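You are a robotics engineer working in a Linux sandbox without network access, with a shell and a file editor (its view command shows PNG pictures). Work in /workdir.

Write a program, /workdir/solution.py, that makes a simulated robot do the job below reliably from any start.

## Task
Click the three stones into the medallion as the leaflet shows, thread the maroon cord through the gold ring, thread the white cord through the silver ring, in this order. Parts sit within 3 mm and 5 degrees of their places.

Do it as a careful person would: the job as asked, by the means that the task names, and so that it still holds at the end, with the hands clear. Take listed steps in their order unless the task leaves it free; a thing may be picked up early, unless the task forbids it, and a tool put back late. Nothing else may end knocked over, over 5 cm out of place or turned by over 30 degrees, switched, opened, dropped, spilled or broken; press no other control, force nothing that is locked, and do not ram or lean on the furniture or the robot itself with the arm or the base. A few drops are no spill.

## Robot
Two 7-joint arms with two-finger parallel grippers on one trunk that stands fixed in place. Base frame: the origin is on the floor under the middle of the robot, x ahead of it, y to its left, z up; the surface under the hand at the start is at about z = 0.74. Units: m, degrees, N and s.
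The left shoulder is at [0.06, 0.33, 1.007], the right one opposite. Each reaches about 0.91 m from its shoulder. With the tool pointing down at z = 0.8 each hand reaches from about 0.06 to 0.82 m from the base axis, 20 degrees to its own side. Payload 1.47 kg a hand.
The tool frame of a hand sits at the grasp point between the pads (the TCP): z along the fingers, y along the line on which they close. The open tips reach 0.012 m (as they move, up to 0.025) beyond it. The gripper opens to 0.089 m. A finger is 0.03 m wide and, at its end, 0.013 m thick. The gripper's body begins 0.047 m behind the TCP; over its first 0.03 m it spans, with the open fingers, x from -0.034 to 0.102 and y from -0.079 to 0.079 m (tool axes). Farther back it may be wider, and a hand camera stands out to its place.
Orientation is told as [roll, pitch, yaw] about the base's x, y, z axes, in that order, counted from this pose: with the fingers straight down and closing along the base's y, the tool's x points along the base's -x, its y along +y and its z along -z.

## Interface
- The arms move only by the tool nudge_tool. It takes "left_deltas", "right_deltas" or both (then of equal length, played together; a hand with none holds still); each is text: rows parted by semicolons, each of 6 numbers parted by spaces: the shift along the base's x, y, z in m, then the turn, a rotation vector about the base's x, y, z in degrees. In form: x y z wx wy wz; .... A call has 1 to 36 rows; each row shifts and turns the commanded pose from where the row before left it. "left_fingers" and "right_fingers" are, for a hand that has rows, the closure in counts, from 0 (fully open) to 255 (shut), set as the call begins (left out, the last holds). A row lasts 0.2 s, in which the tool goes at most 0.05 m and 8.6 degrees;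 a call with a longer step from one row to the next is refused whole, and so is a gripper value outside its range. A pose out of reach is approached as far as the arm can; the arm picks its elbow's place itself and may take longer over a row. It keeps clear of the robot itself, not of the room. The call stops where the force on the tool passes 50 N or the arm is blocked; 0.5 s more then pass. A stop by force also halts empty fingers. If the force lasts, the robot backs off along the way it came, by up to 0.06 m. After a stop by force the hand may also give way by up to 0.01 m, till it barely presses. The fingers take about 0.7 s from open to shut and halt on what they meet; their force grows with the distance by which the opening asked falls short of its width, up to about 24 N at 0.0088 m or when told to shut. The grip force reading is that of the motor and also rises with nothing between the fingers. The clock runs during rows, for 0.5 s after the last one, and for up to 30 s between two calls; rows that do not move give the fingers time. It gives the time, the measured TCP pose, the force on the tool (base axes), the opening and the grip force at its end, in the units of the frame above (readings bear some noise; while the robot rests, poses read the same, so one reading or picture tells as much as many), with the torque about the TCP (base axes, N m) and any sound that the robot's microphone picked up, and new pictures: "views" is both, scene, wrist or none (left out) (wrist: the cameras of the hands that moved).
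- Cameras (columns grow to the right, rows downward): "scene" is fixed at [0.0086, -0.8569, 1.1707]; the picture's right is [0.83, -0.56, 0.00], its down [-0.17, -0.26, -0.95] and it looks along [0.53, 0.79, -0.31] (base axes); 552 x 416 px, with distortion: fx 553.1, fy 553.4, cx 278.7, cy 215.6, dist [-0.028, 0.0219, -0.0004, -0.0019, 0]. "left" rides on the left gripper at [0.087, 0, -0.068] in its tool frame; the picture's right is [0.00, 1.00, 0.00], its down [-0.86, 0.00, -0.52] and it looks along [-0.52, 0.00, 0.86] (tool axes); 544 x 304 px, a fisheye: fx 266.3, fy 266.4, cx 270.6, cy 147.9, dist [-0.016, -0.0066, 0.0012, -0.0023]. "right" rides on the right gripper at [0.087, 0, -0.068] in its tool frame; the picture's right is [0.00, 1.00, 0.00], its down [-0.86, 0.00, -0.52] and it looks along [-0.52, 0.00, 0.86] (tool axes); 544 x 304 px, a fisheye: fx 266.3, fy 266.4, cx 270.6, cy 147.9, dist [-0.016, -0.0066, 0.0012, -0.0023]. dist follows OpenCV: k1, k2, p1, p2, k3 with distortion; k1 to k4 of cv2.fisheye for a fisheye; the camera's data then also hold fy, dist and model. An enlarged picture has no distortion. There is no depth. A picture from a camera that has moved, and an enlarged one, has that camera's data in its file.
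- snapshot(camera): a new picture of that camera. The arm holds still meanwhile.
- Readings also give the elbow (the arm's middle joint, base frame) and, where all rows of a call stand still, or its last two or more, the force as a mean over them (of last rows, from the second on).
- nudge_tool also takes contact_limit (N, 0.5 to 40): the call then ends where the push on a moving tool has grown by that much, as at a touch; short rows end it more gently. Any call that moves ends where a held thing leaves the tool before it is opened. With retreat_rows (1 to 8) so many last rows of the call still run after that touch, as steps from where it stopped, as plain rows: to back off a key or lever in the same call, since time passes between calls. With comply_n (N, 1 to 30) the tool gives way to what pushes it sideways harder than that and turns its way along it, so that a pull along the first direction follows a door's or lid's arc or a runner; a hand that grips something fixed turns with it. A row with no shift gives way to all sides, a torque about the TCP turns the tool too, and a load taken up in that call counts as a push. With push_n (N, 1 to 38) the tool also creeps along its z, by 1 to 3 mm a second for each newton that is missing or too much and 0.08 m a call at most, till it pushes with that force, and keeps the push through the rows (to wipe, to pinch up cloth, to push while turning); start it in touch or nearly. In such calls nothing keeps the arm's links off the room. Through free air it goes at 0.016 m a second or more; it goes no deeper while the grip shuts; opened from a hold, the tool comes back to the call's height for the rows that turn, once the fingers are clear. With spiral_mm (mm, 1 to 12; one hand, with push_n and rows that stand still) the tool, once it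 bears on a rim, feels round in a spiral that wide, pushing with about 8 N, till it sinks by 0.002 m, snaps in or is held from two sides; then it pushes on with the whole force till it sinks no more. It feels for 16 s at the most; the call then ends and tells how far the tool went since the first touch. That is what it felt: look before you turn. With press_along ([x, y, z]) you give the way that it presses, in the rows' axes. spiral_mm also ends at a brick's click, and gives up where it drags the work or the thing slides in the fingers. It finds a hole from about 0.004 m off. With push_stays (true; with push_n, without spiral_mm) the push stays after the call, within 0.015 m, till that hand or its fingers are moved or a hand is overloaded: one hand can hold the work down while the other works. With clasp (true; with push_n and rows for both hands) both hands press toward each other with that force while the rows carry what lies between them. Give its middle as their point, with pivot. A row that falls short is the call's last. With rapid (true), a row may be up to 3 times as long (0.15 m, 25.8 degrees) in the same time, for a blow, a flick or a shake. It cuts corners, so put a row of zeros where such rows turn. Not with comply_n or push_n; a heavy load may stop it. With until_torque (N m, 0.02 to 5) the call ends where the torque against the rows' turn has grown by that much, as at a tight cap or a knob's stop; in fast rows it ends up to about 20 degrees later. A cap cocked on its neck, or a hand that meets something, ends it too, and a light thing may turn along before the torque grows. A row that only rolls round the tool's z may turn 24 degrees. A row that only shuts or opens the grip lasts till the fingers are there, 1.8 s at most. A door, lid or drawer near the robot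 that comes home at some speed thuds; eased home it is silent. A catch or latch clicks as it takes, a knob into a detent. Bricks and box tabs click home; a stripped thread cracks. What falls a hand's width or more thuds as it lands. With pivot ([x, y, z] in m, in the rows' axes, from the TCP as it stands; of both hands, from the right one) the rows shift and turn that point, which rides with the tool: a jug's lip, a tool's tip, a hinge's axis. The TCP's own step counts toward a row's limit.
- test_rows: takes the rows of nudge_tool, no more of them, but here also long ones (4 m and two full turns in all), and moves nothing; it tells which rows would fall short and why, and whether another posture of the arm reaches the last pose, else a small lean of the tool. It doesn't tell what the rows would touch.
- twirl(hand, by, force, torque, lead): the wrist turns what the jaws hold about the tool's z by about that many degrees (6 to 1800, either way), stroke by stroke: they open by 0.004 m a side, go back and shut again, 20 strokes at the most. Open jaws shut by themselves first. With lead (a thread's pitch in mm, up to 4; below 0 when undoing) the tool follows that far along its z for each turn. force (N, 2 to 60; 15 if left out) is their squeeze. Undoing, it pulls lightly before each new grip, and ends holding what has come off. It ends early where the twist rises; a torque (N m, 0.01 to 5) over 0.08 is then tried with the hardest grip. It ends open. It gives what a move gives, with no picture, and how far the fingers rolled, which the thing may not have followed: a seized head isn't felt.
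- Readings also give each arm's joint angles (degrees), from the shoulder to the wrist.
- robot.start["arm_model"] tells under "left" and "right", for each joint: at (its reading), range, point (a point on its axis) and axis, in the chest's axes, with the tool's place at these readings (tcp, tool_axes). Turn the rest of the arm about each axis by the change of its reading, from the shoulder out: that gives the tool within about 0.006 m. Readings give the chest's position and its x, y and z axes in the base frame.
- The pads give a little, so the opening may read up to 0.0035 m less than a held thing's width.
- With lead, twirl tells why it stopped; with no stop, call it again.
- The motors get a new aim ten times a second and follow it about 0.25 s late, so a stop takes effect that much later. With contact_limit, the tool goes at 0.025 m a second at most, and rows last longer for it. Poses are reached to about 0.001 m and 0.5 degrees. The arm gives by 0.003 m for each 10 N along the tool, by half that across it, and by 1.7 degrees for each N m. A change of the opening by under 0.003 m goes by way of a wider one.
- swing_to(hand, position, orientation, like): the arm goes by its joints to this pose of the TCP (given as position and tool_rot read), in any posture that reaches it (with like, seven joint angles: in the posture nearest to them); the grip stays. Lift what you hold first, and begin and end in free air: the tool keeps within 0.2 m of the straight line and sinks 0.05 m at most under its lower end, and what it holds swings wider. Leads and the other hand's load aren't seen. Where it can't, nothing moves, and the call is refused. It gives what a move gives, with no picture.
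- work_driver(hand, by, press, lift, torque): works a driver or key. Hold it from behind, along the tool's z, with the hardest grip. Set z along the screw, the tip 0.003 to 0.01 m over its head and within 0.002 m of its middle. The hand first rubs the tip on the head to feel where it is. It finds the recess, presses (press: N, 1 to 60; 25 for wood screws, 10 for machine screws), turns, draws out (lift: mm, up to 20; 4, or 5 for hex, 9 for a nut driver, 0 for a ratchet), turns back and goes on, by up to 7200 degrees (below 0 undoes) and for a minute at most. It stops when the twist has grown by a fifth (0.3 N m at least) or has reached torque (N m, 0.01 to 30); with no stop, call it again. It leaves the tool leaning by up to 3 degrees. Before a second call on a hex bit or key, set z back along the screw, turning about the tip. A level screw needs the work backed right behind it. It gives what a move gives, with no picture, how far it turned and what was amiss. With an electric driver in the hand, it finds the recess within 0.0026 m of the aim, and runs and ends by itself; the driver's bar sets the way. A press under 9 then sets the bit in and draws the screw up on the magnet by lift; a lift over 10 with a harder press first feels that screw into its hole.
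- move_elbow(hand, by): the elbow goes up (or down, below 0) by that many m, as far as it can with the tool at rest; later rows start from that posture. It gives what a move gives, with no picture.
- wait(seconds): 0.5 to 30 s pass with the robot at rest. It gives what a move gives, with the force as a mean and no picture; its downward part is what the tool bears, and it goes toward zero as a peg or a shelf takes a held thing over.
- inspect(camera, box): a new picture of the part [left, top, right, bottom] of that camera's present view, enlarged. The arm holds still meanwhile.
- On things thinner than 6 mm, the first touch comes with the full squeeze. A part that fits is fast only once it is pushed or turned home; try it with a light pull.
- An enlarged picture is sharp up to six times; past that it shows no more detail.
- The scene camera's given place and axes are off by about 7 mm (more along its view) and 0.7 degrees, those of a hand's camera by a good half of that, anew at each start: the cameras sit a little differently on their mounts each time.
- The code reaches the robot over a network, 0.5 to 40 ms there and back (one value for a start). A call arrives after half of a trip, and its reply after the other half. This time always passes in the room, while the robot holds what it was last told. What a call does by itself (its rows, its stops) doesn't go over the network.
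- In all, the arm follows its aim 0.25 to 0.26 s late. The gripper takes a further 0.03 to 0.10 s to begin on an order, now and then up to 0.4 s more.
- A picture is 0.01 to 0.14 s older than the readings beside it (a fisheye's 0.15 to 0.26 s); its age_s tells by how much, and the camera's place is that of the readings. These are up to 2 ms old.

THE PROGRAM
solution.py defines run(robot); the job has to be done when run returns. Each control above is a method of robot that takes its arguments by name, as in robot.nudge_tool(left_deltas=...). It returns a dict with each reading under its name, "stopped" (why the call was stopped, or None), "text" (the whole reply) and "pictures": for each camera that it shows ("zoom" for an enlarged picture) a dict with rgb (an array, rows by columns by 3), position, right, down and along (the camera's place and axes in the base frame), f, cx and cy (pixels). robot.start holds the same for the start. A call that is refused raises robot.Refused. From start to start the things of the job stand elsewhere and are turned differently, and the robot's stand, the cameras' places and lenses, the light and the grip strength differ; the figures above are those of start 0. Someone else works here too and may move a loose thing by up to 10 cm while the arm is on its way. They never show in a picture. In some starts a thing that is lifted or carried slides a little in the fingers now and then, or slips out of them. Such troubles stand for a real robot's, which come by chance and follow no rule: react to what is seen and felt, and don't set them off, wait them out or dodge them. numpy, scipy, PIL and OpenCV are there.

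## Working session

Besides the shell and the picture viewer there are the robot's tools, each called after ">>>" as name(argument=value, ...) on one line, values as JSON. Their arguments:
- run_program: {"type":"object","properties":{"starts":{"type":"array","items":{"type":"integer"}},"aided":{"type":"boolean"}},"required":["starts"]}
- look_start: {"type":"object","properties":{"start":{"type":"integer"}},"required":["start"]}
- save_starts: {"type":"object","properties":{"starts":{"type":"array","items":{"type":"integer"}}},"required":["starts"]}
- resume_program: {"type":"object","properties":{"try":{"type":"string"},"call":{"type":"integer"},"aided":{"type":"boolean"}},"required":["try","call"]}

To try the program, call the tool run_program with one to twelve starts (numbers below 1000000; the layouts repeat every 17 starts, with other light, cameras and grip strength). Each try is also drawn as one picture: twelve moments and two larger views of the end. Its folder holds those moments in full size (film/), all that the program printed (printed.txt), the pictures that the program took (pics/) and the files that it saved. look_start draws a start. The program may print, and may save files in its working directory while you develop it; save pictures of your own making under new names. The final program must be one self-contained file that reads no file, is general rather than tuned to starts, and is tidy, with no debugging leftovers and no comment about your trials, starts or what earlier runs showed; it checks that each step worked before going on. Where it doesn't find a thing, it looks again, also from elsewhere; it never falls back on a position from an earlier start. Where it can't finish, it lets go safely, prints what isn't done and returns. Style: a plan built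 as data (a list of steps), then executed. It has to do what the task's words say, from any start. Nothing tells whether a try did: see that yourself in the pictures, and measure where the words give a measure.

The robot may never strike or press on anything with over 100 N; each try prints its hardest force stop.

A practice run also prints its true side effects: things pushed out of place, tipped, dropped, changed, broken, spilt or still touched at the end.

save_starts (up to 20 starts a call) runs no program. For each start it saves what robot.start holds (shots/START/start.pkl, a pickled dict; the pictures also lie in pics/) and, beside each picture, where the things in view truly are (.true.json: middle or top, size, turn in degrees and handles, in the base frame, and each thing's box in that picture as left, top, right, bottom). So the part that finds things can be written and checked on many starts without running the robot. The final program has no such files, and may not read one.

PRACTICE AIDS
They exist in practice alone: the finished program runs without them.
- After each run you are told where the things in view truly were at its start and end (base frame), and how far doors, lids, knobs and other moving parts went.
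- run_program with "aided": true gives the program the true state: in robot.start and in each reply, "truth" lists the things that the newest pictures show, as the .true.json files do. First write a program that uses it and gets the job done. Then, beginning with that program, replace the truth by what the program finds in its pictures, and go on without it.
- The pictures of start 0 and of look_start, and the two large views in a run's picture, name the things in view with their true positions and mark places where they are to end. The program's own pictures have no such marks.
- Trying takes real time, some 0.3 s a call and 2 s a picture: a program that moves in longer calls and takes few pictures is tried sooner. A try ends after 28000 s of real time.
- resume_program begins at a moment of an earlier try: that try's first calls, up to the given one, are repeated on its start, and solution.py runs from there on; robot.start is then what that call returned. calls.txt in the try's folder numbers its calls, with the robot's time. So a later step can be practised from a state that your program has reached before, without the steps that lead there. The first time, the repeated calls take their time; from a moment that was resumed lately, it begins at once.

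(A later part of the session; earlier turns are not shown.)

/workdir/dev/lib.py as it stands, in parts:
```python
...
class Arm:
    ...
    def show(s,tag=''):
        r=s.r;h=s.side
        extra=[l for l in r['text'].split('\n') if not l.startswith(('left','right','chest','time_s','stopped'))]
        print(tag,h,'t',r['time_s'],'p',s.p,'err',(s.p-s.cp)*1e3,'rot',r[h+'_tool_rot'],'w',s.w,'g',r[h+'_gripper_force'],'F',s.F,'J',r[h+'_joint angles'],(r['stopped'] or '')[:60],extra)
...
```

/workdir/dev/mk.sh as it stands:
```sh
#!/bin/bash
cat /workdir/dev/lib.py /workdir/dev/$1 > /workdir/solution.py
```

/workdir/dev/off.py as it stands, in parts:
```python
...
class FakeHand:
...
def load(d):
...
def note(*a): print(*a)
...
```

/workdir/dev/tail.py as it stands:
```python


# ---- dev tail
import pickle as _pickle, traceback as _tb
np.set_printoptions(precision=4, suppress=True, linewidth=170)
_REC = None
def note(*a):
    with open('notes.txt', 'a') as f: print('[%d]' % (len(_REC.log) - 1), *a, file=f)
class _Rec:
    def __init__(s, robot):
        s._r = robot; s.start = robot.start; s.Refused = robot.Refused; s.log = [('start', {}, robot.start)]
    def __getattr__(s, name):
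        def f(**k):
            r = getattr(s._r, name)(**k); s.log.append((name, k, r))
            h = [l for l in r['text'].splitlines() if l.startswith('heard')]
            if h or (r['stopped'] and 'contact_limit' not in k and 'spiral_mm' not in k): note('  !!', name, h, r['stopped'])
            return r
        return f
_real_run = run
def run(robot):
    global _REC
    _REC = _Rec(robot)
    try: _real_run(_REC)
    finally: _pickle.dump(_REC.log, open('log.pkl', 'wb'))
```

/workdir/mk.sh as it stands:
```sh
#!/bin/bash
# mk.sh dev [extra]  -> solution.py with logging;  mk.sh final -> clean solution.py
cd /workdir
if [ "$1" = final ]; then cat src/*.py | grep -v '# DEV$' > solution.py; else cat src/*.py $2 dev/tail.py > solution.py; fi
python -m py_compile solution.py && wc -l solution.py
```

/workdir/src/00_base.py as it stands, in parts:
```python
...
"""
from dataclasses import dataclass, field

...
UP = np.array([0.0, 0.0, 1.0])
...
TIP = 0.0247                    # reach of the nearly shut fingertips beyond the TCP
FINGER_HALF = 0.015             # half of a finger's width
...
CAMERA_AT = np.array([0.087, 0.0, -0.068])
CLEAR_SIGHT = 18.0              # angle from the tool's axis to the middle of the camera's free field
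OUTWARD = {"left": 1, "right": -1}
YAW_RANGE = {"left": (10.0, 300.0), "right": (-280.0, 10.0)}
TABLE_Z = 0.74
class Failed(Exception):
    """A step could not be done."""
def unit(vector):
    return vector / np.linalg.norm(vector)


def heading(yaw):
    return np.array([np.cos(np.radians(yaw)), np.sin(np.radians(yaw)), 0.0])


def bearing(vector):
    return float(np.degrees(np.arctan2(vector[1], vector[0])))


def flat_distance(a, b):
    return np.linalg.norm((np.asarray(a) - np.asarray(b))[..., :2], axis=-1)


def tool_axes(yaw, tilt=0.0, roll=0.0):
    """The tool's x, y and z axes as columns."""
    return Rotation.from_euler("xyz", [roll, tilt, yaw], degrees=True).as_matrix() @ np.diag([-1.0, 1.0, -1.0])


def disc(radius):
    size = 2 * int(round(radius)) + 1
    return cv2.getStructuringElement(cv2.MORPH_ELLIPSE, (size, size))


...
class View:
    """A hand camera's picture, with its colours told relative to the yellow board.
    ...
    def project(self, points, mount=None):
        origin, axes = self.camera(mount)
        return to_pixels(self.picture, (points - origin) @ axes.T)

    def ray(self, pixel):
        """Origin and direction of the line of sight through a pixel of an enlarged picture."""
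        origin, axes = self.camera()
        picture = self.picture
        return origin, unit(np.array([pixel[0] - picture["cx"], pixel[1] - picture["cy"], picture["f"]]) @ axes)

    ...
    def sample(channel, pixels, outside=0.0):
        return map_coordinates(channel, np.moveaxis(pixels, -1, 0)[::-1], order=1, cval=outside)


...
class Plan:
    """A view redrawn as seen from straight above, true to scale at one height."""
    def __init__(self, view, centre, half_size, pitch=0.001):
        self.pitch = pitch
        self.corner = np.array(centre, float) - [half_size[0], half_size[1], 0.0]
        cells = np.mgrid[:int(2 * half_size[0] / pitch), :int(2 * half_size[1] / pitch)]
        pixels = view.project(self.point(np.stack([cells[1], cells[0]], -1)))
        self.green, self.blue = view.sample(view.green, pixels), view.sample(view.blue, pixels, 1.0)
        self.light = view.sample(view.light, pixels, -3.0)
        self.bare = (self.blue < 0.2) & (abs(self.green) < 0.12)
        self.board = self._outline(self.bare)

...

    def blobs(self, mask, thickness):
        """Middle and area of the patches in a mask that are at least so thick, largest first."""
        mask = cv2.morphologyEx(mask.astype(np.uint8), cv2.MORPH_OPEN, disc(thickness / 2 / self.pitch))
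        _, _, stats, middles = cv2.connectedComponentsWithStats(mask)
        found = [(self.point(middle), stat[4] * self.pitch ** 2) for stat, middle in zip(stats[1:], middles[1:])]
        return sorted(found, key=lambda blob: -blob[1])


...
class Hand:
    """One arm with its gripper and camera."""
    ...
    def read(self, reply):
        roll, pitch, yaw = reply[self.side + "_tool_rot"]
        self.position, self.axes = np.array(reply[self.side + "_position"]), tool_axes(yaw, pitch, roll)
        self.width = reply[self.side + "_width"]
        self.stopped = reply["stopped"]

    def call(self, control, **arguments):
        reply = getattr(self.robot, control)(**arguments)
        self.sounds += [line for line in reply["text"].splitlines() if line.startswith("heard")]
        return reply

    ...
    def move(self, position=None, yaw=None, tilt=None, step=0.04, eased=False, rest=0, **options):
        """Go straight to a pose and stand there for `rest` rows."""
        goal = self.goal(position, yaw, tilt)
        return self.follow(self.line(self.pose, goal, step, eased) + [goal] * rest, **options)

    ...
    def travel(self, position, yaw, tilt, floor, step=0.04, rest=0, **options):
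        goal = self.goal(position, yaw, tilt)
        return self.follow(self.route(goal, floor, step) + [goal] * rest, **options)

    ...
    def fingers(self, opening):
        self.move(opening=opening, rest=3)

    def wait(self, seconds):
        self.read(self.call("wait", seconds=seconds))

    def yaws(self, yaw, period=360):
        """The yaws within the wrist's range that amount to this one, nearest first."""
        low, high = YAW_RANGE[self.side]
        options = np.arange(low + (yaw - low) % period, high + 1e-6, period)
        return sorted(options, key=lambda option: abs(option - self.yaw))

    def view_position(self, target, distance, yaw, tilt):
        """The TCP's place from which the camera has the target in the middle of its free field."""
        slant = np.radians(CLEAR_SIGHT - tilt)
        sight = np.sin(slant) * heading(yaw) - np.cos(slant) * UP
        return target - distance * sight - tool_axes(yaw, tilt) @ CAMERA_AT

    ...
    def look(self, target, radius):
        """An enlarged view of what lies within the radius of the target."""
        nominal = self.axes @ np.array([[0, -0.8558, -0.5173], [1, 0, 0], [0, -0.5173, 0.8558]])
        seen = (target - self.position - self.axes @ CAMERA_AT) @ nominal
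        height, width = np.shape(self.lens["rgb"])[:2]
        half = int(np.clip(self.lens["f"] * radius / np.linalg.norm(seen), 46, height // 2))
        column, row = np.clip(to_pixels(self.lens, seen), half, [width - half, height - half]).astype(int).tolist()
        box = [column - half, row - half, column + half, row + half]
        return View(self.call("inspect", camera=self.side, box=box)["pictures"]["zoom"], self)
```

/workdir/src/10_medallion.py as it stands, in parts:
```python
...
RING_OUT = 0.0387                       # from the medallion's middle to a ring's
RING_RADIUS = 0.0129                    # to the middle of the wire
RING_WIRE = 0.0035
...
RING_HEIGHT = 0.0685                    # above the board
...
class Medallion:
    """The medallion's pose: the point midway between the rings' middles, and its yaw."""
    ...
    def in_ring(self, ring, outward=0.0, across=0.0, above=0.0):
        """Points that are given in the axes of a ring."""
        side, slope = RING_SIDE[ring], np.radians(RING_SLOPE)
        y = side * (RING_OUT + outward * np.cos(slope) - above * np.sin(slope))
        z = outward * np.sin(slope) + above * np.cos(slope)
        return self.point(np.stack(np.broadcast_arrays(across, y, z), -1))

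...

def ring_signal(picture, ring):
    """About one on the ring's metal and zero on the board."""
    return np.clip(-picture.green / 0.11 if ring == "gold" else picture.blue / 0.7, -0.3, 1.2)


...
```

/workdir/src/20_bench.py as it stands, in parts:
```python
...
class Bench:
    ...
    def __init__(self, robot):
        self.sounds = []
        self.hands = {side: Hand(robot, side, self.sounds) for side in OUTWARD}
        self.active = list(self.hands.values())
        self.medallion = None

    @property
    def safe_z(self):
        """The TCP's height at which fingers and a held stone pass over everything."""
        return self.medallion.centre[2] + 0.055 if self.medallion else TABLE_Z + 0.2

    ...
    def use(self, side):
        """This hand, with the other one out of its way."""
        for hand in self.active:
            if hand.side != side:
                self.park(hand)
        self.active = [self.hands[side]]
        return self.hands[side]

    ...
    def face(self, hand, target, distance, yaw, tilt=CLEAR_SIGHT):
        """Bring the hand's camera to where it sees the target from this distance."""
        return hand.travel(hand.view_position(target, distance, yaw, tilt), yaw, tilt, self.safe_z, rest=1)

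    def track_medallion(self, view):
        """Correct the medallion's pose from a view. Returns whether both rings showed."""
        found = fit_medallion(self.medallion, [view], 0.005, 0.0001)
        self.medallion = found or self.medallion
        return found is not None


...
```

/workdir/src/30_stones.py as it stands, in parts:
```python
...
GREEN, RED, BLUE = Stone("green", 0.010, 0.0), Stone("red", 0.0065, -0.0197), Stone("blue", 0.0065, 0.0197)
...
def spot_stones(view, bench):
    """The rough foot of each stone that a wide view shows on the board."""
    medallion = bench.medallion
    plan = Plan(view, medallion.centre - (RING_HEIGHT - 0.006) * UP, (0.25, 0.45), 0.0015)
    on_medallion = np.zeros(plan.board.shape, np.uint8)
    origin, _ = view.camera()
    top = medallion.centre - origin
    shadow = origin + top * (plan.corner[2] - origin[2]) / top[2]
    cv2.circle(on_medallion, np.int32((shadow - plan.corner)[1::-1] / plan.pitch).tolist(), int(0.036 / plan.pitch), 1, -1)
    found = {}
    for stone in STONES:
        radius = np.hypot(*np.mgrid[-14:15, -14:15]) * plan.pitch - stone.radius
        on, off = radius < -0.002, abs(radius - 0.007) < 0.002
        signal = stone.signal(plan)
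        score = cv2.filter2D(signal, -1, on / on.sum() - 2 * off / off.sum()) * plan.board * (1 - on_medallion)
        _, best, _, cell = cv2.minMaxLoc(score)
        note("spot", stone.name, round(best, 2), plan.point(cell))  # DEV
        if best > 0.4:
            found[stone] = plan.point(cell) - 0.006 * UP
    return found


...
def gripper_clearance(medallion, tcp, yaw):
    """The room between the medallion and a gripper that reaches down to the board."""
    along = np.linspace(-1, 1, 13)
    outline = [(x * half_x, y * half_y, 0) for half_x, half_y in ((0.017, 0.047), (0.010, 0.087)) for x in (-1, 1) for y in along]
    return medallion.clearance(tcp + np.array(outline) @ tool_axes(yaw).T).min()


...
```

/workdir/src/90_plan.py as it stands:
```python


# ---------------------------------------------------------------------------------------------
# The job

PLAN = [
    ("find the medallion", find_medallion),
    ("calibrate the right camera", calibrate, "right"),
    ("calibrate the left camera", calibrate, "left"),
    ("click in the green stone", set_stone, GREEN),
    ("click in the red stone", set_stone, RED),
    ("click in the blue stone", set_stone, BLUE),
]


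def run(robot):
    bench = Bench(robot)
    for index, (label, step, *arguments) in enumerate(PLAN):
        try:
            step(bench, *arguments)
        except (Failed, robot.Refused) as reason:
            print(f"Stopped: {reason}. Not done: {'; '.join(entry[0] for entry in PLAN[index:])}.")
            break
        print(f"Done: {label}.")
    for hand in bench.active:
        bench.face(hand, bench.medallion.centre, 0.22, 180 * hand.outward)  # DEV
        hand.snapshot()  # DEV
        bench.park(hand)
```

View /tmp/a.png

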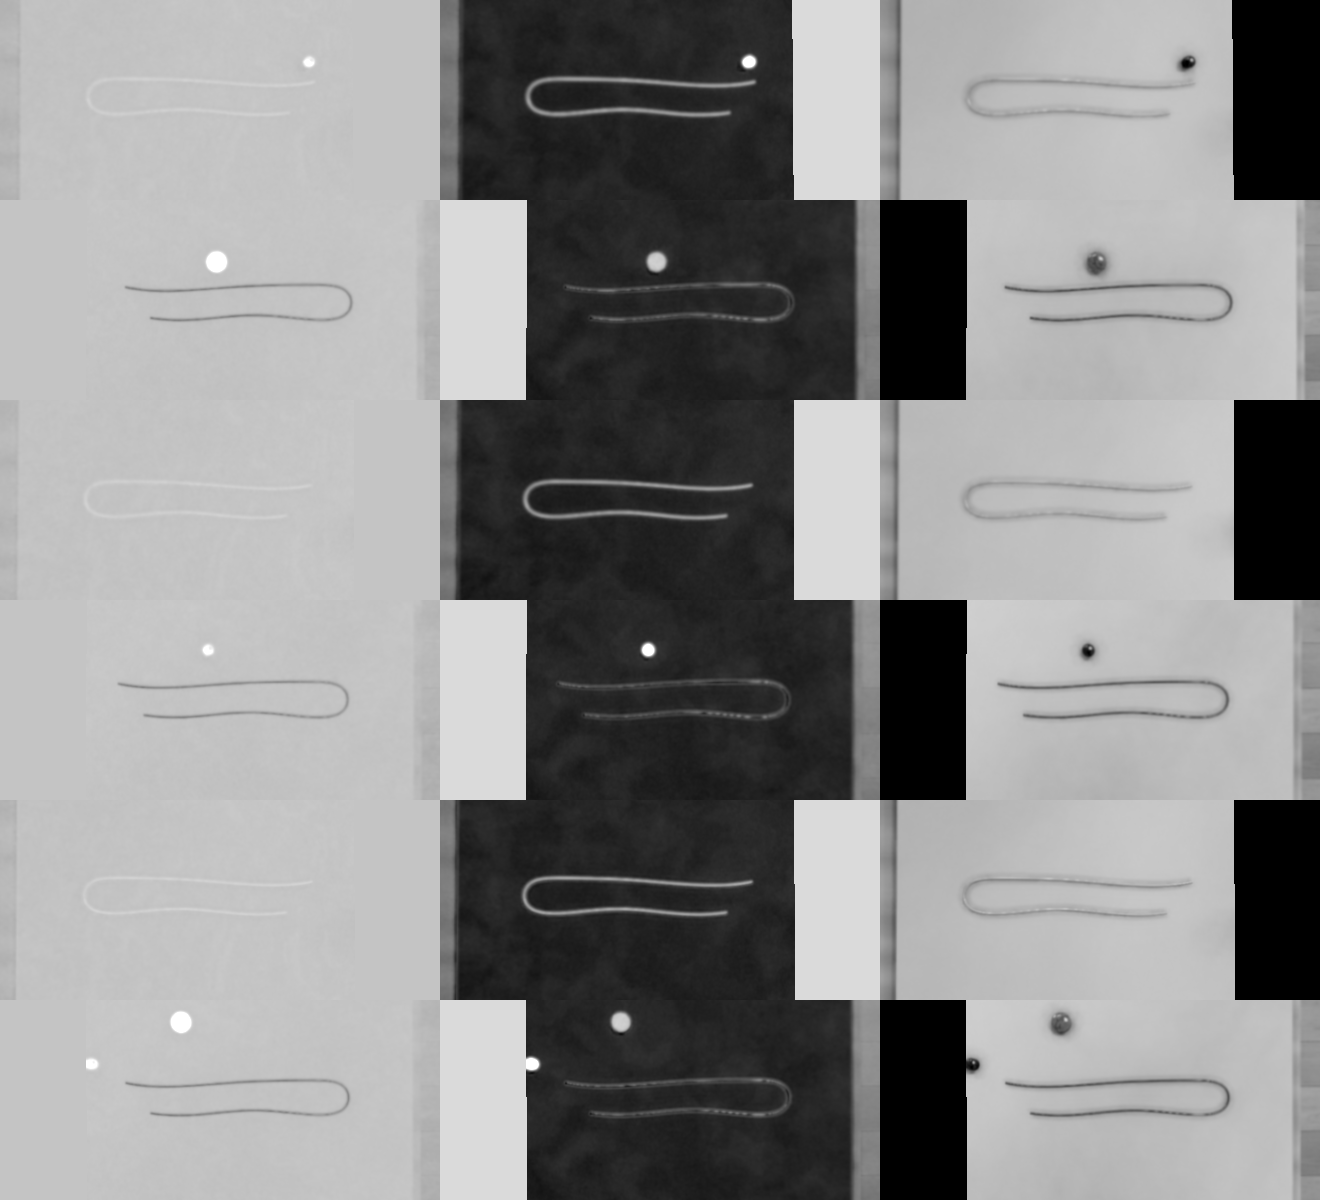

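```bash
cd /workdir && python - <<'EOF'
p='src/00_base.py'; s=open(p).read()
s=s.replace("from dataclasses import dataclass, field","from dataclasses import dataclass")
s=s.replace('''def heading(yaw):
    return np.array([np.cos(np.radians(yaw)), np.sin(np.radians(yaw)), 0.0])''','''def heading(yaw):
    angle = np.radians(yaw)
    return np.stack([np.cos(angle), np.sin(angle), 0 * angle], -1)''')
i=s.index('    def blobs'); j=s.index('\n\n# ----',i)
s=s[:i].rstrip('\n')+'\n'+s[j:]
s=s.replace('''        pixels = view.project(self.point(np.stack([cells[1], cells[0]], -1)))
''','''        self.points = self.point(np.stack([cells[1], cells[0]], -1))
        pixels = view.project(self.points)
''')
s=s.replace('''    def yaws(self, yaw, period=360):
        """The yaws within the wrist's range that amount to this one, nearest first."""
        low, high = YAW_RANGE[self.side]
        options = np.arange(low + (yaw - low) % period, high + 1e-6, period)
        return sorted(options, key=lambda option: abs(option - self.yaw))
''','''    def wrist_yaw(self, yaw):
        """This yaw as an angle within the wrist's range, or None if the wrist can't turn there."""
        turn = (yaw * self.outward - YAW_RANGE[0]) % 360 + YAW_RANGE[0]
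        return turn * self.outward if turn <= YAW_RANGE[1] else None
''')
s=s.replace('''YAW_RANGE = {"left": (10.0, 300.0), "right": (-280.0, 10.0)}''','''YAW_RANGE = (0.0, 285.0)        # of either hand, counted toward its own side''')
open(p,'w').write(s)

p='src/10_medallion.py'; s=open(p).read()
s=s.replace('''

def ring_signal''','''
    def covers(self, view, points):
        """Whether the medallion or its stand lies in the lines of sight to these points."""
        origin, _ = view.camera()
        parts = [((0, 0, -0.003), 0.035)] + [((0, side * RING_OUT, 0), 0.018) for side in (1, -1)]
        parts += [((0, 0, -depth), 0.012) for depth in (0.02, 0.035, 0.05)] + [((0, 0, 0.004 - RING_HEIGHT), 0.03)]
        sights = (points - origin) / (points - origin)[..., 2:]
        return np.any([flat_distance(origin + sights * (self.point(at) - origin)[2], self.point(at)) < radius
                       for at, radius in parts], axis=0)


def ring_signal''',1)
open(p,'w').write(s)

p='src/20_bench.py'; s=open(p).read()
s=s.replace('''        self.medallion = None
''','''        self.medallion = None
        self.headroom = 0.055
''')
s=s.replace("self.medallion.centre[2] + 0.055 if","self.medallion.centre[2] + self.headroom if")
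open(p,'w').write(s)

p='src/30_stones.py'; s=open(p).read()
i=s.index('    on_medallion = np.zeros'); j=s.index('    found = {}')
s=s[:i]+'    in_sight = plan.board & ~medallion.covers(view, plan.points)\n'+s[j:]
s=s.replace("* plan.board * (1 - on_medallion)","* in_sight")
open(p,'w').write(s)
EOF
cat > src/40_cords.py <<'EOF'


# ---------------------------------------------------------------------------------------------
# The cords

CORD_RADIUS = 0.0015
CORD_STEP = 0.003       # between the points of a traced strand
CORD_OPENING = 0.0175
LEAD = 0.18             # the length that hangs from the fingers to be threaded
THREAD_TILT = 8.0       # brings the hanging end well into the camera's field
# The fingers' edge while the cord is fed in: its distance from the ring, its height and the tilt.
FEED = [(0.055, 0.085, -10), (0.045, 0.045, -15), (0.026, 0.02, -20)]


@dataclass(frozen=True)
class Cord:
    name: str
    ring: str

    def signal(self, picture):
        """About one on this cord and zero on the board."""
        if self.name == "maroon":
            value = -picture.green / 0.4
        else:
            value = (picture.blue + 2.5 * np.minimum(picture.green, 0)) / 0.6
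        return np.clip(value, 0, 1.5)


MAROON, WHITE = Cord("maroon", "gold"), Cord("white", "silver")


def cord_hand(bench, cord):
    """The hand on the side of the cord's ring, and the direction from the medallion to that ring."""
    outward = unit(bench.medallion.in_ring(cord.ring) - bench.medallion.centre)
    return bench.use("left" if outward[1] > 0 else "right"), outward


class CordMap:
    """What a view shows of a cord that lies on the board."""

    def __init__(self, view, medallion, cord, around, half_size):
        self.plan = plan = Plan(view, [*around[:2], medallion.board_z + CORD_RADIUS], half_size)
        self.in_sight = cv2.erode(plan.board.astype(np.uint8), disc(4)) & ~medallion.covers(view, plan.points)
        self.ridge = np.clip(cv2.morphologyEx(cord.signal(plan), cv2.MORPH_TOPHAT, disc(6)), 0, 1) * self.in_sight

    def follow(self, start, direction):
        """The points along the cord from a place on it, for as far as it runs on smoothly."""
        points, turns = [start], np.arange(-42, 43, 3)
        while len(points) < 0.5 / CORD_STEP:
            ahead = points[-1] + heading(direction + turns)[:, None] * np.arange(0.002, 0.008, 0.0012)[:, None]
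            scores = self.plan.at(self.ridge, ahead).mean(axis=1) - 0.002 * abs(turns)
            if scores.max() < 0.2:
                break
            direction += turns[scores.argmax()]
            points.append(points[-1] + CORD_STEP * heading(direction))
        return np.array(points)

    def strands(self):
        """The stretches of cord that can be told, each as a row of points."""
        seeds, strands, directions = cv2.blur(self.ridge, (3, 3)), [], np.arange(0, 180, 6)
        for _ in range(12):
            _, strength, _, cell = cv2.minMaxLoc(seeds)
            if strength < 0.3:
                break
            seed = self.plan.point(cell)
            lines = seed + heading(directions)[:, None] * np.linspace(-0.009, 0.009, 13)[:, None]
            direction = directions[self.plan.at(self.ridge, lines).sum(axis=1).argmax()]
            strand = np.concatenate([self.follow(seed, direction + 180)[:0:-1], self.follow(seed, direction)])
            for point in strand:
                seeds[flat_distance(self.plan.points, point) < 0.006] = 0
            if len(strand) * CORD_STEP > 0.05:
                strands.append(strand)
        return strands

    def is_free(self, points):
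        """Whether there is only bare board at these places."""
        return (self.plan.at(self.plan.bare & self.in_sight, points) > 0.5).mean() > 0.98

    def begins_at_an_end(self, strand):
        fan = heading(bearing(strand[0] - strand[3]) + np.arange(-60, 61, 15))
        return self.is_free(strand[0] + fan[:, None] * np.arange(0.008, 0.015, 0.002)[:, None])

    def grasp_yaw(self, medallion, hand, strand, index):
        """The yaw at which the hand can take the strand there, its camera toward the strand's beginning."""
        yaw = hand.wrist_yaw(bearing(strand[index + 4] - strand[index - 4]))
        if yaw is None or gripper_clearance(medallion, strand[index], yaw) < 0.006:
            return None
        beside = [(x, side * y, 0) for x in np.linspace(-0.016, 0.016, 9) for y in np.arange(0.007, 0.024, 0.002) for side in (1, -1)]
        return yaw if self.is_free(strand[index] + np.array(beside) @ tool_axes(yaw).T) else None


@dataclass
class CordGrasp:
    """Where to take a cord. `lead` is the length from there to its end, if that end was seen."""

    strand: np.ndarray
    index: int
    yaw: float
    lead: float | None


def choose_cord_grasp(bench, hand, cord_map):
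    """The best grasp that a map offers, or None; one at the lead's length from an end is preferred."""
    options = []
    for strand in (way for strand in cord_map.strands() for way in (strand, strand[::-1])):
        has_end = cord_map.begins_at_an_end(strand)
        for index in range(5, len(strand) - 5, 2):
            yaw = cord_map.grasp_yaw(bench.medallion, hand, strand, index)
            if yaw is None:
                continue
            lead = index * CORD_STEP + 0.002
            if has_end and abs(lead - LEAD) < 0.025:
                bend = flat_distance(strand[index], (strand[index - 5] + strand[index + 5]) / 2)
                options.append((abs(lead - LEAD) + 10 * bend, CordGrasp(strand, index, yaw, lead)))
            else:
                options.append((1 - CORD_STEP * min(index, len(strand) - index), CordGrasp(strand, index, yaw, None)))
    return min(options, key=lambda option: option[0], default=(0, None))[1]


def find_cord(bench, hand, cord, outward):
    """Look over the board, from several places if need be, for a place to take the cord."""
    fallback = None
    for x, out in [(0, 0.22), (-0.07, 0.1), (0.07, 0.1), (0, -0.15)]:
        spot = bench.medallion.centre + [x, 0, -RING_HEIGHT] + out * outward
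        hand.travel(hand.view_position(spot, 0.38, 10 * hand.outward, 22), 10 * hand.outward, 22, bench.safe_z, opening=0.089, rest=1)
        grasp = choose_cord_grasp(bench, hand, CordMap(hand.look(spot, 0.3), bench.medallion, cord, spot, (0.25, 0.26)))
        note("cord", cord.name, grasp and (len(grasp.strand), grasp.strand[0], grasp.strand[grasp.index], grasp.yaw, grasp.lead))  # DEV
        if grasp and grasp.lead:
            return grasp
        fallback = fallback or grasp
    if fallback is None:
        raise Failed(f"the {cord.name} cord was not found")
    return fallback


def pick_cord(bench, hand, cord, grasp):
    """Take the cord and lift it until it hangs free. Returns whether that went as planned."""
    place = grasp.strand[grasp.index]
    if not hand.travel(place + (TIP + 0.07) * UP, grasp.yaw, 0, bench.safe_z, opening=CORD_OPENING, rest=1):
        return False
    near = CordMap(hand.look(place, 0.07), bench.medallion, cord, place, (0.06, 0.06))
    seen = grasp.strand[max(0, grasp.index - 12):grasp.index + 12]
    shifts = heading(grasp.yaw + 90) * np.arange(-0.006, 0.0061, 0.0005)[:, None]
    match = near.plan.at(cv2.blur(near.ridge, (3, 3)), seen + shifts[:, None]).mean(axis=1)
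    note("match %.2f" % match.max(), shifts[match.argmax()])  # DEV
    if match.max() < 0.35:
        return False
    place = place + shifts[match.argmax()]
    hand.move(place + (TIP + 0.006) * UP, step=0.02)
    hand.move(place + (TIP - 0.006) * UP, step=0.0015, contact_limit=2)
    note("board", (hand.position - place) * 1e3, hand.stopped)  # DEV
    hand.fingers(0)
    note("cord grip", hand.width)  # DEV
    hand.move(hand.aim + 0.02 * UP, step=0.005)
    return hand.move([*hand.aim[:2], bench.medallion.centre[2] + 0.31], eased=True)


def lay_cord(bench, hand, outward):
    """Lay a held cord out on the board beside the medallion, drawing it away from there, and let go."""
    board = bench.medallion.centre + (TIP - RING_HEIGHT) * UP
    yaw = hand.wrist_yaw(bearing(outward) + 90 * hand.outward)
    hand.move(board + 0.11 * outward + 0.34 * UP, yaw, 0, eased=True)
    hand.move(board + 0.14 * outward + 0.2 * UP)
    hand.move(board + 0.35 * outward + 0.02 * UP, step=0.02)
    release_cord(hand)


def release_cord(hand):
    hand.fingers(0.019)
    hand.move(hand.aim + 0.08 * UP, step=0.02)


def tip_pixel(view, cord, region):
    """Where the hanging end shows within a region: the top of the tallest patch of cord, or None."""
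    mask = cv2.morphologyEx(((cord.signal(view) > 0.45) & region).astype(np.uint8), cv2.MORPH_CLOSE, disc(2))
    count, labels, stats, _ = cv2.connectedComponentsWithStats(cv2.morphologyEx(mask, cv2.MORPH_OPEN, disc(2)))
    if count < 2:
        return None
    rows, columns = np.nonzero(labels == 1 + stats[1:, cv2.CC_STAT_HEIGHT].argmax())
    top = rows < rows.min() + 10
    return np.array([columns[top].mean(), rows[top].mean()])


def sight_tip(hand, cord, guess, medallion=None):
    """The hanging end's place, at the height of the guess, once it is still; or None if it doesn't show.

    Given the medallion, it is looked for only within the opening of the cord's ring.
    """
    tips = []
    for pause in (1.5, 0.5, 0.8, 1.1, 1.7, 2.0, 2.3, 2.6):
        hand.wait(pause)
        view = hand.look(guess, 0.05 if medallion is None else 0.02)
        region = np.full(view.blue.shape, medallion is None, np.uint8)
        if medallion is not None:
            rim = heading(np.arange(0, 360, 15)) * (RING_RADIUS - RING_WIRE + 0.0005)
            cv2.fillConvexPoly(region, view.project(medallion.in_ring(cord.ring, rim[:, 0], rim[:, 1])).astype(np.int32), 1)
        pixel = tip_pixel(view, cord, region > 0)
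        if pixel is None:
            tips.append(None)
        else:
            origin, direction = view.ray(pixel)
            tips.append(origin + direction * (guess - origin)[2] / direction[2])
        note("  tip", None if pixel is None else (tips[-1] - guess) * 1e3)  # DEV
        last = tips[-3:]
        if len(last) == 3 and all(tip is None for tip in last):
            break
        if len(last) == 3 and all(tip is not None for tip in last) and np.ptp(last, axis=0).max() < 0.0025:
            return np.mean(last, axis=0)
    return None


def lower_through(bench, hand, cord, lead, outward):
    """Hang the cord's end over the ring and lower it through. Returns whether it is seen to be through."""
    ring, yaw = bench.medallion.in_ring(cord.ring), bearing(outward) - 45 * hand.outward
    hanging = -0.062 * heading(yaw) - (lead + TIP - 0.014) * UP      # from the TCP to the cord's end
    if not hand.move(ring + 0.07 * outward + 0.04 * UP - hanging, yaw, THREAD_TILT, eased=True):
        return False
    tip = sight_tip(hand, cord, hand.position + hanging)
    for beyond in (-0.035, -0.035, 0.025):
        if tip is None:
            return False
        camera = hand.position + hand.axes @ (CAMERA_AT + MOUNT_AXES @ hand.mount[:3])
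        target = ring + beyond * unit(tip - camera)
        note("aim", beyond, (tip - hand.position) * 1e3, (target - tip) * 1e3)  # DEV
        if np.linalg.norm(target - tip) > 0.0025:
            if not hand.move(hand.aim + target - tip, step=0.008, eased=True):
                return False
            tip = sight_tip(hand, cord, target, bench.medallion)
    return tip is not None and np.linalg.norm(tip - target) < 0.007


def feed(bench, hand, cord):
    """Feed the hanging length in after the end, and let go."""
    ring = bench.medallion.in_ring(cord.ring)
    for distance, height, tilt in FEED:
        edge = ring + distance * heading(hand.yaw) + height * UP
        hand.move(edge - tool_axes(hand.yaw, tilt) @ [FINGER_HALF, 0, TIP], tilt=tilt, step=0.008, eased=True)
        hand.call("inspect", camera="scene", box=[140, 150, 400, 410])  # DEV
    release_cord(hand)


def is_threaded(bench, hand, cord, outward):
    """Whether views from all round agree on a place where the cord passes through the ring's opening."""
    cells = np.mgrid[-0.011:0.0111:0.0004, -0.011:0.0111:0.0004].reshape(2, -1)
    cells = cells[:, np.hypot(*cells) < RING_RADIUS - RING_WIRE + 0.0003]
    agreement = np.ones(cells.shape[1])
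    for turn, slant in ((0, 0), (-60, 35), (0, 50), (60, 35)):
        bench.face(hand, bench.medallion.in_ring(cord.ring), 0.22, bearing(outward) + turn, CLEAR_SIGHT - slant)
        bench.track_medallion(hand.look(bench.medallion.centre, 0.062))
        view = hand.look(bench.medallion.in_ring(cord.ring), 0.02)
        agreement = np.minimum(agreement, view.sample(cord.signal(view), view.project(bench.medallion.in_ring(cord.ring, *cells))))
    note("threaded", cord.name, [(agreement > t).sum() for t in (0.3, 0.45, 0.6)])  # DEV
    return (agreement > 0.45).sum() >= 6


def thread_cord(bench, cord):
    """Thread a cord through its ring."""
    bench.headroom = 0.12
    hand, outward = cord_hand(bench, cord)
    for _ in range(3):
        grasp = find_cord(bench, hand, cord, outward)
        if not pick_cord(bench, hand, cord, grasp):
            continue
        if grasp.lead and lower_through(bench, hand, cord, grasp.lead, outward):
            feed(bench, hand, cord)
            if is_threaded(bench, hand, cord, outward):
                return
        else:
            hand.move([*hand.aim[:2], bench.medallion.centre[2] + 0.31])
            lay_cord(bench, hand, outward)
    raise Failed(f"the {cord.name} cord is not through the {cord.ring} ring")
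EOF
python - <<'EOF'
p='/workdir/src/00_base.py'; s=open(p).read()
s=s.replace('''CLEAR_SIGHT =''','''MOUNT_AXES = np.array([[0, -0.8558, -0.5173], [1, 0, 0], [0, -0.5173, 0.8558]])     # the camera's, as columns
CLEAR_SIGHT =''',1)
s=s.replace('''        nominal = self.axes @ np.array([[0, -0.8558, -0.5173], [1, 0, 0], [0, -0.5173, 0.8558]])
        seen = (target - self.position - self.axes @ CAMERA_AT) @ nominal
''','''        seen = ((target - self.position) @ self.axes - CAMERA_AT) @ MOUNT_AXES
''')
open(p,'w').write(s)
p='/workdir/src/90_plan.py'; s=open(p).read()
s=s.replace('''set_stone, BLUE),
''','''set_stone, BLUE),
    ("thread the maroon cord through the gold ring", thread_cord, MAROON),
    ("thread the white cord through the silver ring", thread_cord, WHITE),
''')
open(p,'w').write(s)
EOF
cd dev && cat > e26.py <<'EOF'
from off import *
import sys,time
ims=[]
class B: pass
for d in sorted(glob.glob('../runs/01[23]_*')):
    log,H,V,T=load(d)
    Z=[v for v in V if v[1]=='inspect']
    M=np.array(T['gold medallion']['centre']); b=B(); b.medallion=Medallion(np.array([M[0],M[1],0.8205]),0)
    for k in (7,16):
        i,n,side,p=Z[k]
        v=View(p,H[side]); o,_=v.camera()
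        sgn=1 if o[1]>M[1] else -1
        cord=MAROON if sgn>0 else WHITE
        h=FakeHand('left' if sgn>0 else 'right'); h.wrist_yaw=lambda y,h=h: Hand.wrist_yaw(h,y)
        t=time.time()
        cm=CordMap(v,b.medallion,cord,np.array([M[0],M[1]+sgn*0.21,0.7535]),(0.25,0.26))
        g=choose_cord_grasp(b,h,cm)
        print(d[-7:],cord.name,g and (len(g.strand),(g.strand[0]-M)[:2],(g.strand[g.index]-M)[:2],round(g.yaw),g.lead, 'ridge %.2f %.2f'%(np.median(cm.plan.at(cm.ridge,g.strand)),cm.plan.at(cm.ridge,g.strand).min())),'%.1fs'%(time.time()-t))
EOF
python e26.py | sed 's/array//g'
```

```text
_start0 white (154, ([-0.017, -0.112]), ([-0.02 , -0.288]), -90, 0.179, 'ridge 0.98 0.56') 2.9s
_start0 maroon (150, ([-0.014,  0.109]), ([-0.016,  0.286]), 90, 0.179, 'ridge 0.70 0.44') 2.2s
_start2 white (152, ([-0.02 , -0.112]), ([-0.02 , -0.288]), -90, 0.179, 'ridge 0.98 0.53') 2.2s
_start2 maroon (149, ([-0.014,  0.121]), ([-0.016,  0.297]), 90, 0.179, 'ridge 0.52 0.38') 2.1s
_start3 white (151, ([-0.014, -0.111]), ([-0.015, -0.288]), -90, 0.179, 'ridge 0.99 0.74') 2.2s
_start3 maroon (149, ([-0.015,  0.114]), ([-0.018,  0.291]), 90, 0.179, 'ridge 0.61 0.41') 2.2s
_start4 white (148, ([-0.016, -0.122]), ([-0.02 , -0.299]), -91, 0.179, 'ridge 0.98 0.60') 2.1s
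_start4 maroon (150, ([-0.019,  0.121]), ([-0.024,  0.298]), 91, 0.179, 'ridge 0.79 0.47') 2.1s
start22 white (150, ([-0.018, -0.115]), ([-0.022, -0.292]), -91, 0.179, 'ridge 0.97 0.62') 2.2s
start22 maroon (148, ([-0.013,  0.116]), ([-0.016,  0.292]), 90, 0.179, 'ridge 0.63 0.43') 2.1s
start23 white (150, ([-0.015, -0.111]), ([-0.017, -0.287]), -90, 0.179, 'ridge 0.99 0.77') 2.2s
start23 maroon (148, ([-0.016,  0.12 ]), ([-0.019,  0.296]), 90, 0.179, 'ridge 0.48 0.36') 2.1s
start25 white (151, ([-0.01 , -0.112]), ([-0.013, -0.288]), -90, 0.179, 'ridge 0.99 0.49') 2.3s
start25 maroon (148, ([-0.019,  0.121]), ([-0.021,  0.297]), 90, 0.179, 'ridge 0.65 0.46') 2.0s
start26 white (149, ([-0.015, -0.119]), ([-0.019, -0.296]), -90, 0.179, 'ridge 0.97 0.80') 2.1s
start26 maroon (150, ([-0.016,  0.111]), ([-0.019,  0.288]), 91, 0.179, 'ridge 0.59 0.38') 2.1s
start28 white (154, ([ 0.013, -0.144]), ([ 0.015, -0.315]), -90, 0.17300000000000001, 'ridge 0.99 0.07') 2.1s
start28 maroon (150, ([-0.015,  0.115]), ([-0.018,  0.292]), 90, 0.179, 'ridge 0.69 0.43') 2.2s
start30 white (150, ([-0.019, -0.118]), ([-0.023, -0.295]), -91, 0.179, 'ridge 0.99 0.55') 2.1s
start30 maroon (146, ([-0.017,  0.116]), ([-0.02 ,  0.293]), 90, 0.179, 'ridge 0.63 0.42') 2.0s
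start32 white (152, ([-0.018, -0.116]), ([-0.021, -0.292]), -90, 0.179, 'ridge 0.98 0.74') 2.1s
start32 maroon (151, ([-0.014,  0.112]), ([-0.017,  0.289]), 90, 0.179, 'ridge 0.63 0.42') 2.1s
start33 white (152, ([-0.014, -0.111]), ([-0.018, -0.288]), -92, 0.179, 'ridge 0.99 0.55') 2.1s
start33 maroon (146, ([-0.019,  0.118]), ([-0.021,  0.295]), 90, 0.179, 'ridge 0.93 0.56') 2.4s
```

```bash
cd /workdir && python - <<'EOF'
p='src/40_cords.py'; s=open(p).read()
s=s.replace("-picture.green / 0.4","-picture.green / 0.3")
s=s.replace('''0, 1) * self.in_sight
''','''0, 1) * self.in_sight
        self.free = (plan.bare & self.in_sight).astype(np.float32)
''').replace("self.plan.at(self.plan.bare & self.in_sight, points)","self.plan.at(self.free, points)")
open(p,'w').write(s)
EOF
./mk.sh dev
```

```text
1100 solution.py
```

>>> run_program(starts=[36,43], aided=true)

```text
start 36: the program ran to its end; ended at 441 s after 270 calls; force stops 0; side effects: none; picture: runs/017_start36/film.png
truly, at the start (base frame, m): green stone middle [0.241, -0.115, 0.757], turned 124.0 degrees; red stone middle [0.332, -0.073, 0.757], turned 28.0 degrees; blue stone middle [0.248, 0.139, 0.757], turned 166.0 degrees; maroon cord middle [0.394, 0.244, 0.753]; gold ring top [0.395, 0.044, 0.821], turned 0.0 degrees; white cord middle [0.394, -0.232, 0.753]; silver ring top [0.395, -0.034, 0.821], turned -180.0 degrees; gold medallion middle [0.395, 0.005, 0.821], turned -90.0 degrees; blue rope middle [0.598, 0.175, 0.747]; blue rope brass end middle [0.598, 0.288, 0.748], turned -1.0 degrees; yellow work board middle [0.385, 0.005, 0.778], turned -90.0 degrees; red rope brass end middle [0.628, 0.208, 0.748], turned -1.0 degrees; blue rope brass end middle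 [0.598, 0.062, 0.748], turned 178.0 degrees; yellow rope brass end middle [0.598, -0.007, 0.748], turned -1.0 degrees; red rope middle [0.628, 0.005, 0.746]
truly, at the end (base frame, m): green stone middle [0.395, 0.005, 0.82], turned 77.0 degrees; red stone middle [0.375, 0.004, 0.82], turned -64.0 degrees; blue stone middle [0.415, 0.006, 0.82], turned 115.0 degrees; maroon cord middle [0.425, 0.058, 0.775]; gold ring top [0.393, 0.044, 0.821], turned 2.0 degrees; white cord middle [0.437, -0.078, 0.772]; silver ring top [0.396, -0.033, 0.821], turned -178.0 degrees; blue napkin middle [0.332, -0.617, 0.754]; red tea towel middle [0.541, -0.604, 0.756]; yellow rope brass end middle [0.598, -0.323, 0.748], turned 178.0 degrees
Done: find the medallion.
Done: calibrate the right camera.
Done: calibrate the left camera.
Done: click in the green stone.
Done: click in the red stone.
Done: click in the blue stone.
Done: thread the maroon cord through the gold ring.
Done: thread the white cord through the silver ring.

start 43: the program ran to its end; ended at 533 s after 318 calls; force stops 0; side effects: none; picture: runs/017_start43/film.png
truly, at the start (base frame, m): green stone middle [0.328, -0.115, 0.757], turned 68.0 degrees; red stone middle [0.29, -0.109, 0.757], turned -172.0 degrees; blue stone middle [0.396, 0.11, 0.757], turned -35.0 degrees; maroon cord middle [0.444, 0.144, 0.753]; gold ring top [0.445, -0.056, 0.821], turned 0.0 degrees; white cord middle [0.444, -0.332, 0.753]; silver ring top [0.445, -0.134, 0.821], turned -180.0 degrees; gold medallion middle [0.445, -0.095, 0.821], turned -90.0 degrees; yellow work board middle [0.435, -0.095, 0.778], turned -90.0 degrees; yellow rope middle [0.648, -0.265, 0.747]; red rope brass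 end middle [0.678, -0.298, 0.748], turned 178.0 degrees; yellow rope brass end middle [0.648, -0.107, 0.748], turned -1.0 degrees; yellow rope brass end middle [0.648, -0.423, 0.748], turned 178.0 degrees; red rope middle [0.678, -0.095, 0.746]; blue rope brass end middle [0.648, -0.038, 0.748], turned 178.0 degrees; blue rope middle [0.648, 0.075, 0.747]
truly, at the end (base frame, m): green stone middle [0.444, -0.095, 0.82], turned 76.0 degrees; red stone middle [0.424, -0.095, 0.82], turned 55.0 degrees; blue stone middle [0.464, -0.095, 0.82], turned 15.0 degrees; maroon cord middle [0.45, -0.025, 0.776]; gold ring top [0.445, -0.056, 0.821], turned -1.0 degrees; white cord middle [0.427, -0.355, 0.754]; silver ring top [0.444, -0.134, 0.821], turned 179.0 degrees; blue napkin middle [0.382, -0.717, 0.754]
Done: find the medallion.
Done: calibrate the right camera.
Done: calibrate the left camera.
Done: click in the green stone.
Done: click in the red stone.
Done: click in the blue stone.
Done: thread the maroon cord through the gold ring.
Stopped: the white cord is not through the silver ring. Not done: thread the white cord through the silver ring.
```

```bash
cd /workdir; for s in 36 43; do sed -n '/cord maroon/,$p' runs/017_start$s/notes.txt | sed 's/array//g; s/stopped in row.*force on.*/touch/' | cut -c1-150 | awk '/  tip/{gsub(/  +/," "); printf "%s", $0; t=1; next} {if(t)print ""; t=0; print}' | sed 's/\(\.[0-9]\)[0-9][0-9][0-9]\b/\1/g'; done
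```

```text
[105] cord maroon (149, ([0.3, 0.1, 0.7]), ([0.3, 0.2, 0.7]), 90.0, 0.179)
[107] match 0.98 [-0.  0.  0.]
[109] board [ 0.4 -0.2 23.6] touch
[110] cord grip 0.0
[115] tip [-6.829 -7.7 0. ][117] tip [-5.5 -6.5 0. ][119] tip [-5.9 -7.0 0. ]
[119] aim -0.035 [ -48.9  -51.881  -189.7   ] [  7.7 -64.3  -4.5]
[122] tip [ 0.3 -0.9 0. ][124] tip [ 0.2 -1.1 0. ][126] tip [ 0.256 -1.1 0. ]
[126] aim -0.035 [ -49.0  -51.0 -189.6] [-0.2  0.9 -0.0]
[126] aim 0.025 [ -49.0  -51.0 -189.6] [ -0.469    1.9 -59.9]
[127]   !! nudge_tool [] stopped in row 11 (left hand): the held thing left the tool; the commanded pose is now the measured one
[136] cord maroon (123, ([0.3, 0.1, 0.7]), ([0.5, 0.0, 0.7]), 79.86670230959466, 0.179)
[138] match 0.88 [ 0.0 -0.0 -0.    ]
[140] board [ 0.3 -0.0 23.6] touch
[141] cord grip 0.0
[146] tip [1.2 0.4 0. ][148] tip [4.2 1.7 0. ][150] tip [3.004 1.1 0. ][152] tip [2.7 3.2 0. ]
[152] aim -0.035 [ -39.681   -42.5 -189.8   ] [ -2.4 -74.0  -4.8]
[155] tip [ 0.787 -0.4 0. ][157] tip [0.919 0.2 0. ][159] tip [ 0.5 -0.1 0. ]
[159] aim -0.035 [ -40.2  -42.7 -189.9] [-0.6  0.1  0.0]
[159] aim 0.025 [ -40.2  -42.7 -189.9] [  1.0   2.994  -59.9]
[162] tip [-1.3 -0.9 0. ][164] tip [-0.7 -0.8 0. ][166] tip [-0.6 -0.422 0. ]
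[186] threaded maroon [np.int64(109), np.int64(102), np.int64(93)]
[189] cord white (150, ([ 0.3, -0.1,  0.7]), ([ 0.3, -0.2,  0.7]), -90.0, 0.179)
[191] match 0.98 [0.001 0.    0.   ]
[193] board [ 0.3 -0.2 23.9] touch
[194] cord grip 0.0
[199] tip [-12.9 68.263 0. ][201] tip [-12.9 68.2 0. ][203] tip [-12.9 68.2 0. ]
[203] aim -0.035 [ -57.7  111.0 -189.7   ] [10.5 -4.4 -6.0]
[206] tip None[208] tip None[210] tip None
[211]   !! nudge_tool [] stopped in row 3 (right hand): the held thing left the tool; the commanded pose is now the measured one
[219] cord white (69, ([ 0.3, -0.106 ,  0.7]), ([ 0.5, -0.2,  0.7]), -13.498971211216379, 0.179)
[221] match 0.88 [-0.0 -0.001  -0.    ]
[223] board [ 0.4 -0.297  23.6] touch
[224] cord grip 0.0
[229] tip [-4.2 4.1 0. ][231] tip [-5.4 4.5 0. ][233] tip [-4.9 4.2 0. ]
[233] aim -0.035 [ -49.9   47.0 -189.8   ] [ 3.2 66.3 -4.6]
[236] tip [ 0.8 -0.7 0. ][238] tip [ 0.9 -0.7 0. ][240] tip [ 0.488 -0.3 0. ]
[240] aim -0.035 [ -50.0   46.8 -190.9] [-0.7  0.6 -0.0]
[240] aim 0.025 [ -50.0   46.8 -190.9] [  0.7  -1.3 -59.9]
[243] tip [-0.5 1.3 0. ][245] tip [0.5 1.9 0. ][247] tip [-0.0 1.5 0. ]
[267] threaded white [np.int64(199), np.int64(179), np.int64(160)]
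[103] cord maroon (149, ([0.4, 0.0, 0.7]), ([0.4, 0.1, 0.7]), 90.0, 0.179)
[105] match 0.95 [-0.  0.  0.]
[107] board [-0.3  0.5 24.2] touch
[108] cord grip 0.0
[113] tip [-1.2 0.8 0. ][115] tip [0.5 2.2 0. ][117] tip [-0.355 0.9 0. ]
[117] aim -0.035 [ -45.2  -41.6 -189.7   ] [ -3.1 -73.2  -4.0]
[120] tip None[122] tip None[124] tip None
[125]   !! nudge_tool [] stopped in row 3 (left hand): the held thing left the tool; the commanded pose is now the measured one
[133] cord maroon (140, ([ 0.4, -0.0,  0.7]), ([0.5, 0.0, 0.7]), 0.7563327898918836, 0.179)
[135] match 0.93 [-0.  0.  0.]
[137] board [ 0.4  0.3 24.1] touch
[138] cord grip 0.0
[143] tip [1.4 3.4 0. ][145] tip [6.2 7.6 0. ][147] tip [5.1 6.6 0. ][149] tip [4.4 5.5 0. ]
[149] aim -0.035 [ -39.6  -36.1 -189.8   ] [ -8.9 -78.8  -4.0]
[152] tip [-0.2 0.1 0. ][154] tip [-0.7 -1.4 0. ][156] tip [-0.5 -1.0 0. ]
[156] aim -0.035 [ -40.0  -37.3 -189.9] [0.5 0.9 0.0]
[156] aim 0.025 [ -40.0  -37.3 -189.9] [  4.252    5.0 -59.7]
[159] tip [-1.137 -0.2 0. ][161] tip [-0.4 -0.2 0. ][163] tip [-0.5 -0.176 0. ]
[183] threaded maroon [np.int64(98), np.int64(88), np.int64(83)]
[186] cord white (150, ([ 0.4, -0.2,  0.7]), ([ 0.427 , -0.3,  0.7]), -90.0, 0.179)
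[188] match 0.95 [0.001 0.    0.   ]
[190] board [-0.1  0.1 24.3] touch
[191] cord grip 0.0
[196] tip [-0.4 1.3 0. ][198] tip [0.8 2.2 0. ][200] tip [-0.1 2.1 0. ]
[200] aim -0.035 [ -42.2   47.0 -189.7   ] [ 1.1 69.2 -4.5]
[203] tip [-8.0 1.7 0. ][205] tip [-8.0 1.7 0. ][207] tip [-8.0 1.776 0. ]
[207] aim -0.035 [ -50.5   48.4 -189.5] [ 9.1 -1.9  0.0]
[210] tip [-8.258 1.3 0. ][212] tip [-8.2 1.3 0. ][214] tip [-8.2 1.3 0. ]
[214] aim 0.025 [ -57.8   50.1 -190.2] [  8.417   -2.0 -59.9]
[217] tip [0.8 8.3 0. ][219] tip [0.7 8.4 0. ][221] tip [0.7 8.4 0. ]
[230] cord white (150, ([ 0.4, -0.2,  0.7]), ([ 0.3, -0.3,  0.7]), -130.5005142180911, 0.179)
[232] match 0.91 [ 0. -0. -0.]
[234] board [-0.5 -0.1 24.0] touch
[235] cord grip 0.0
[240] tip [ 4.4 -4.8 0. ][242] tip [ 3.6 -4.0 0. ][244] tip [ 3.9 -4.6 0. ]
[244] aim -0.035 [ -38.3   40.6 -189.7   ] [-3.8 75.8 -4.9]
[247] tip [-7.8 2.5 0. ][249] tip [-7.8 2.5 0. ][251] tip [-7.8 2.5 0. ]
[251] aim -0.035 [ -45.8   43.0 -189.7] [ 8.8 -2.8  0.0]
[254] tip [-8.172 1.4 0. ][256] tip [-8.1 1.6 0. ][258] tip [-8.1 1.6 0. ]
[258] aim 0.025 [ -54.3   44.9 -189.5] [  9.4  -3.3 -59.9]
[261] tip [-10.2 2.7 0. ][263] tip [-10.2 2.7 0. ][265] tip [-10.2 2.7 0. ]
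[267]   !! nudge_tool [] stopped in row 25 (right hand): the held thing left the tool; the commanded pose is now the measured one
[273] cord white (150, ([ 0.5, -0.1,  0.7]), ([ 0.4, -0.1,  0.7]), -148.11925274078652, 0.161)
[275] match 0.92 [ 0.0 -0.0 -0.    ]
[277] board [ 1.1 -0.5 24.0] touch
[278] cord grip 0.0
[283] tip [-20.6 1.02 0. ][285] tip [-20.6 0.7 0. ][287] tip [-20.6 0.5 0. ]
[287] aim -0.035 [ -63.114    45.9 -171.8   ] [24.1 70.3 -5.1]
[290] tip [-0.6 2.3 0. ][292] tip [-0.6 2.1 0. ][294] tip [-1.0 2.2 0. ]
[294] aim -0.035 [ -64.5   47.8 -171.6] [ 0.9 -2.547  -0.0]
[297] tip [-7.824 2.1 0. ][299] tip [-7.8 2.188 0. ][301] tip [-7.9 2.1 0. ]
[301] aim 0.025 [ -71.9   49.4 -171.6] [  4.6  -2.9 -59.9]
[304] tip [-10.9 0.0 0. ][306] tip [-10.9 -0.006 0. ][308] tip [-10.9 0.069 0. ]
[313]   !! nudge_tool [] stopped in row 11 (right hand): the held thing left the tool; the commanded pose is now the measured one
```

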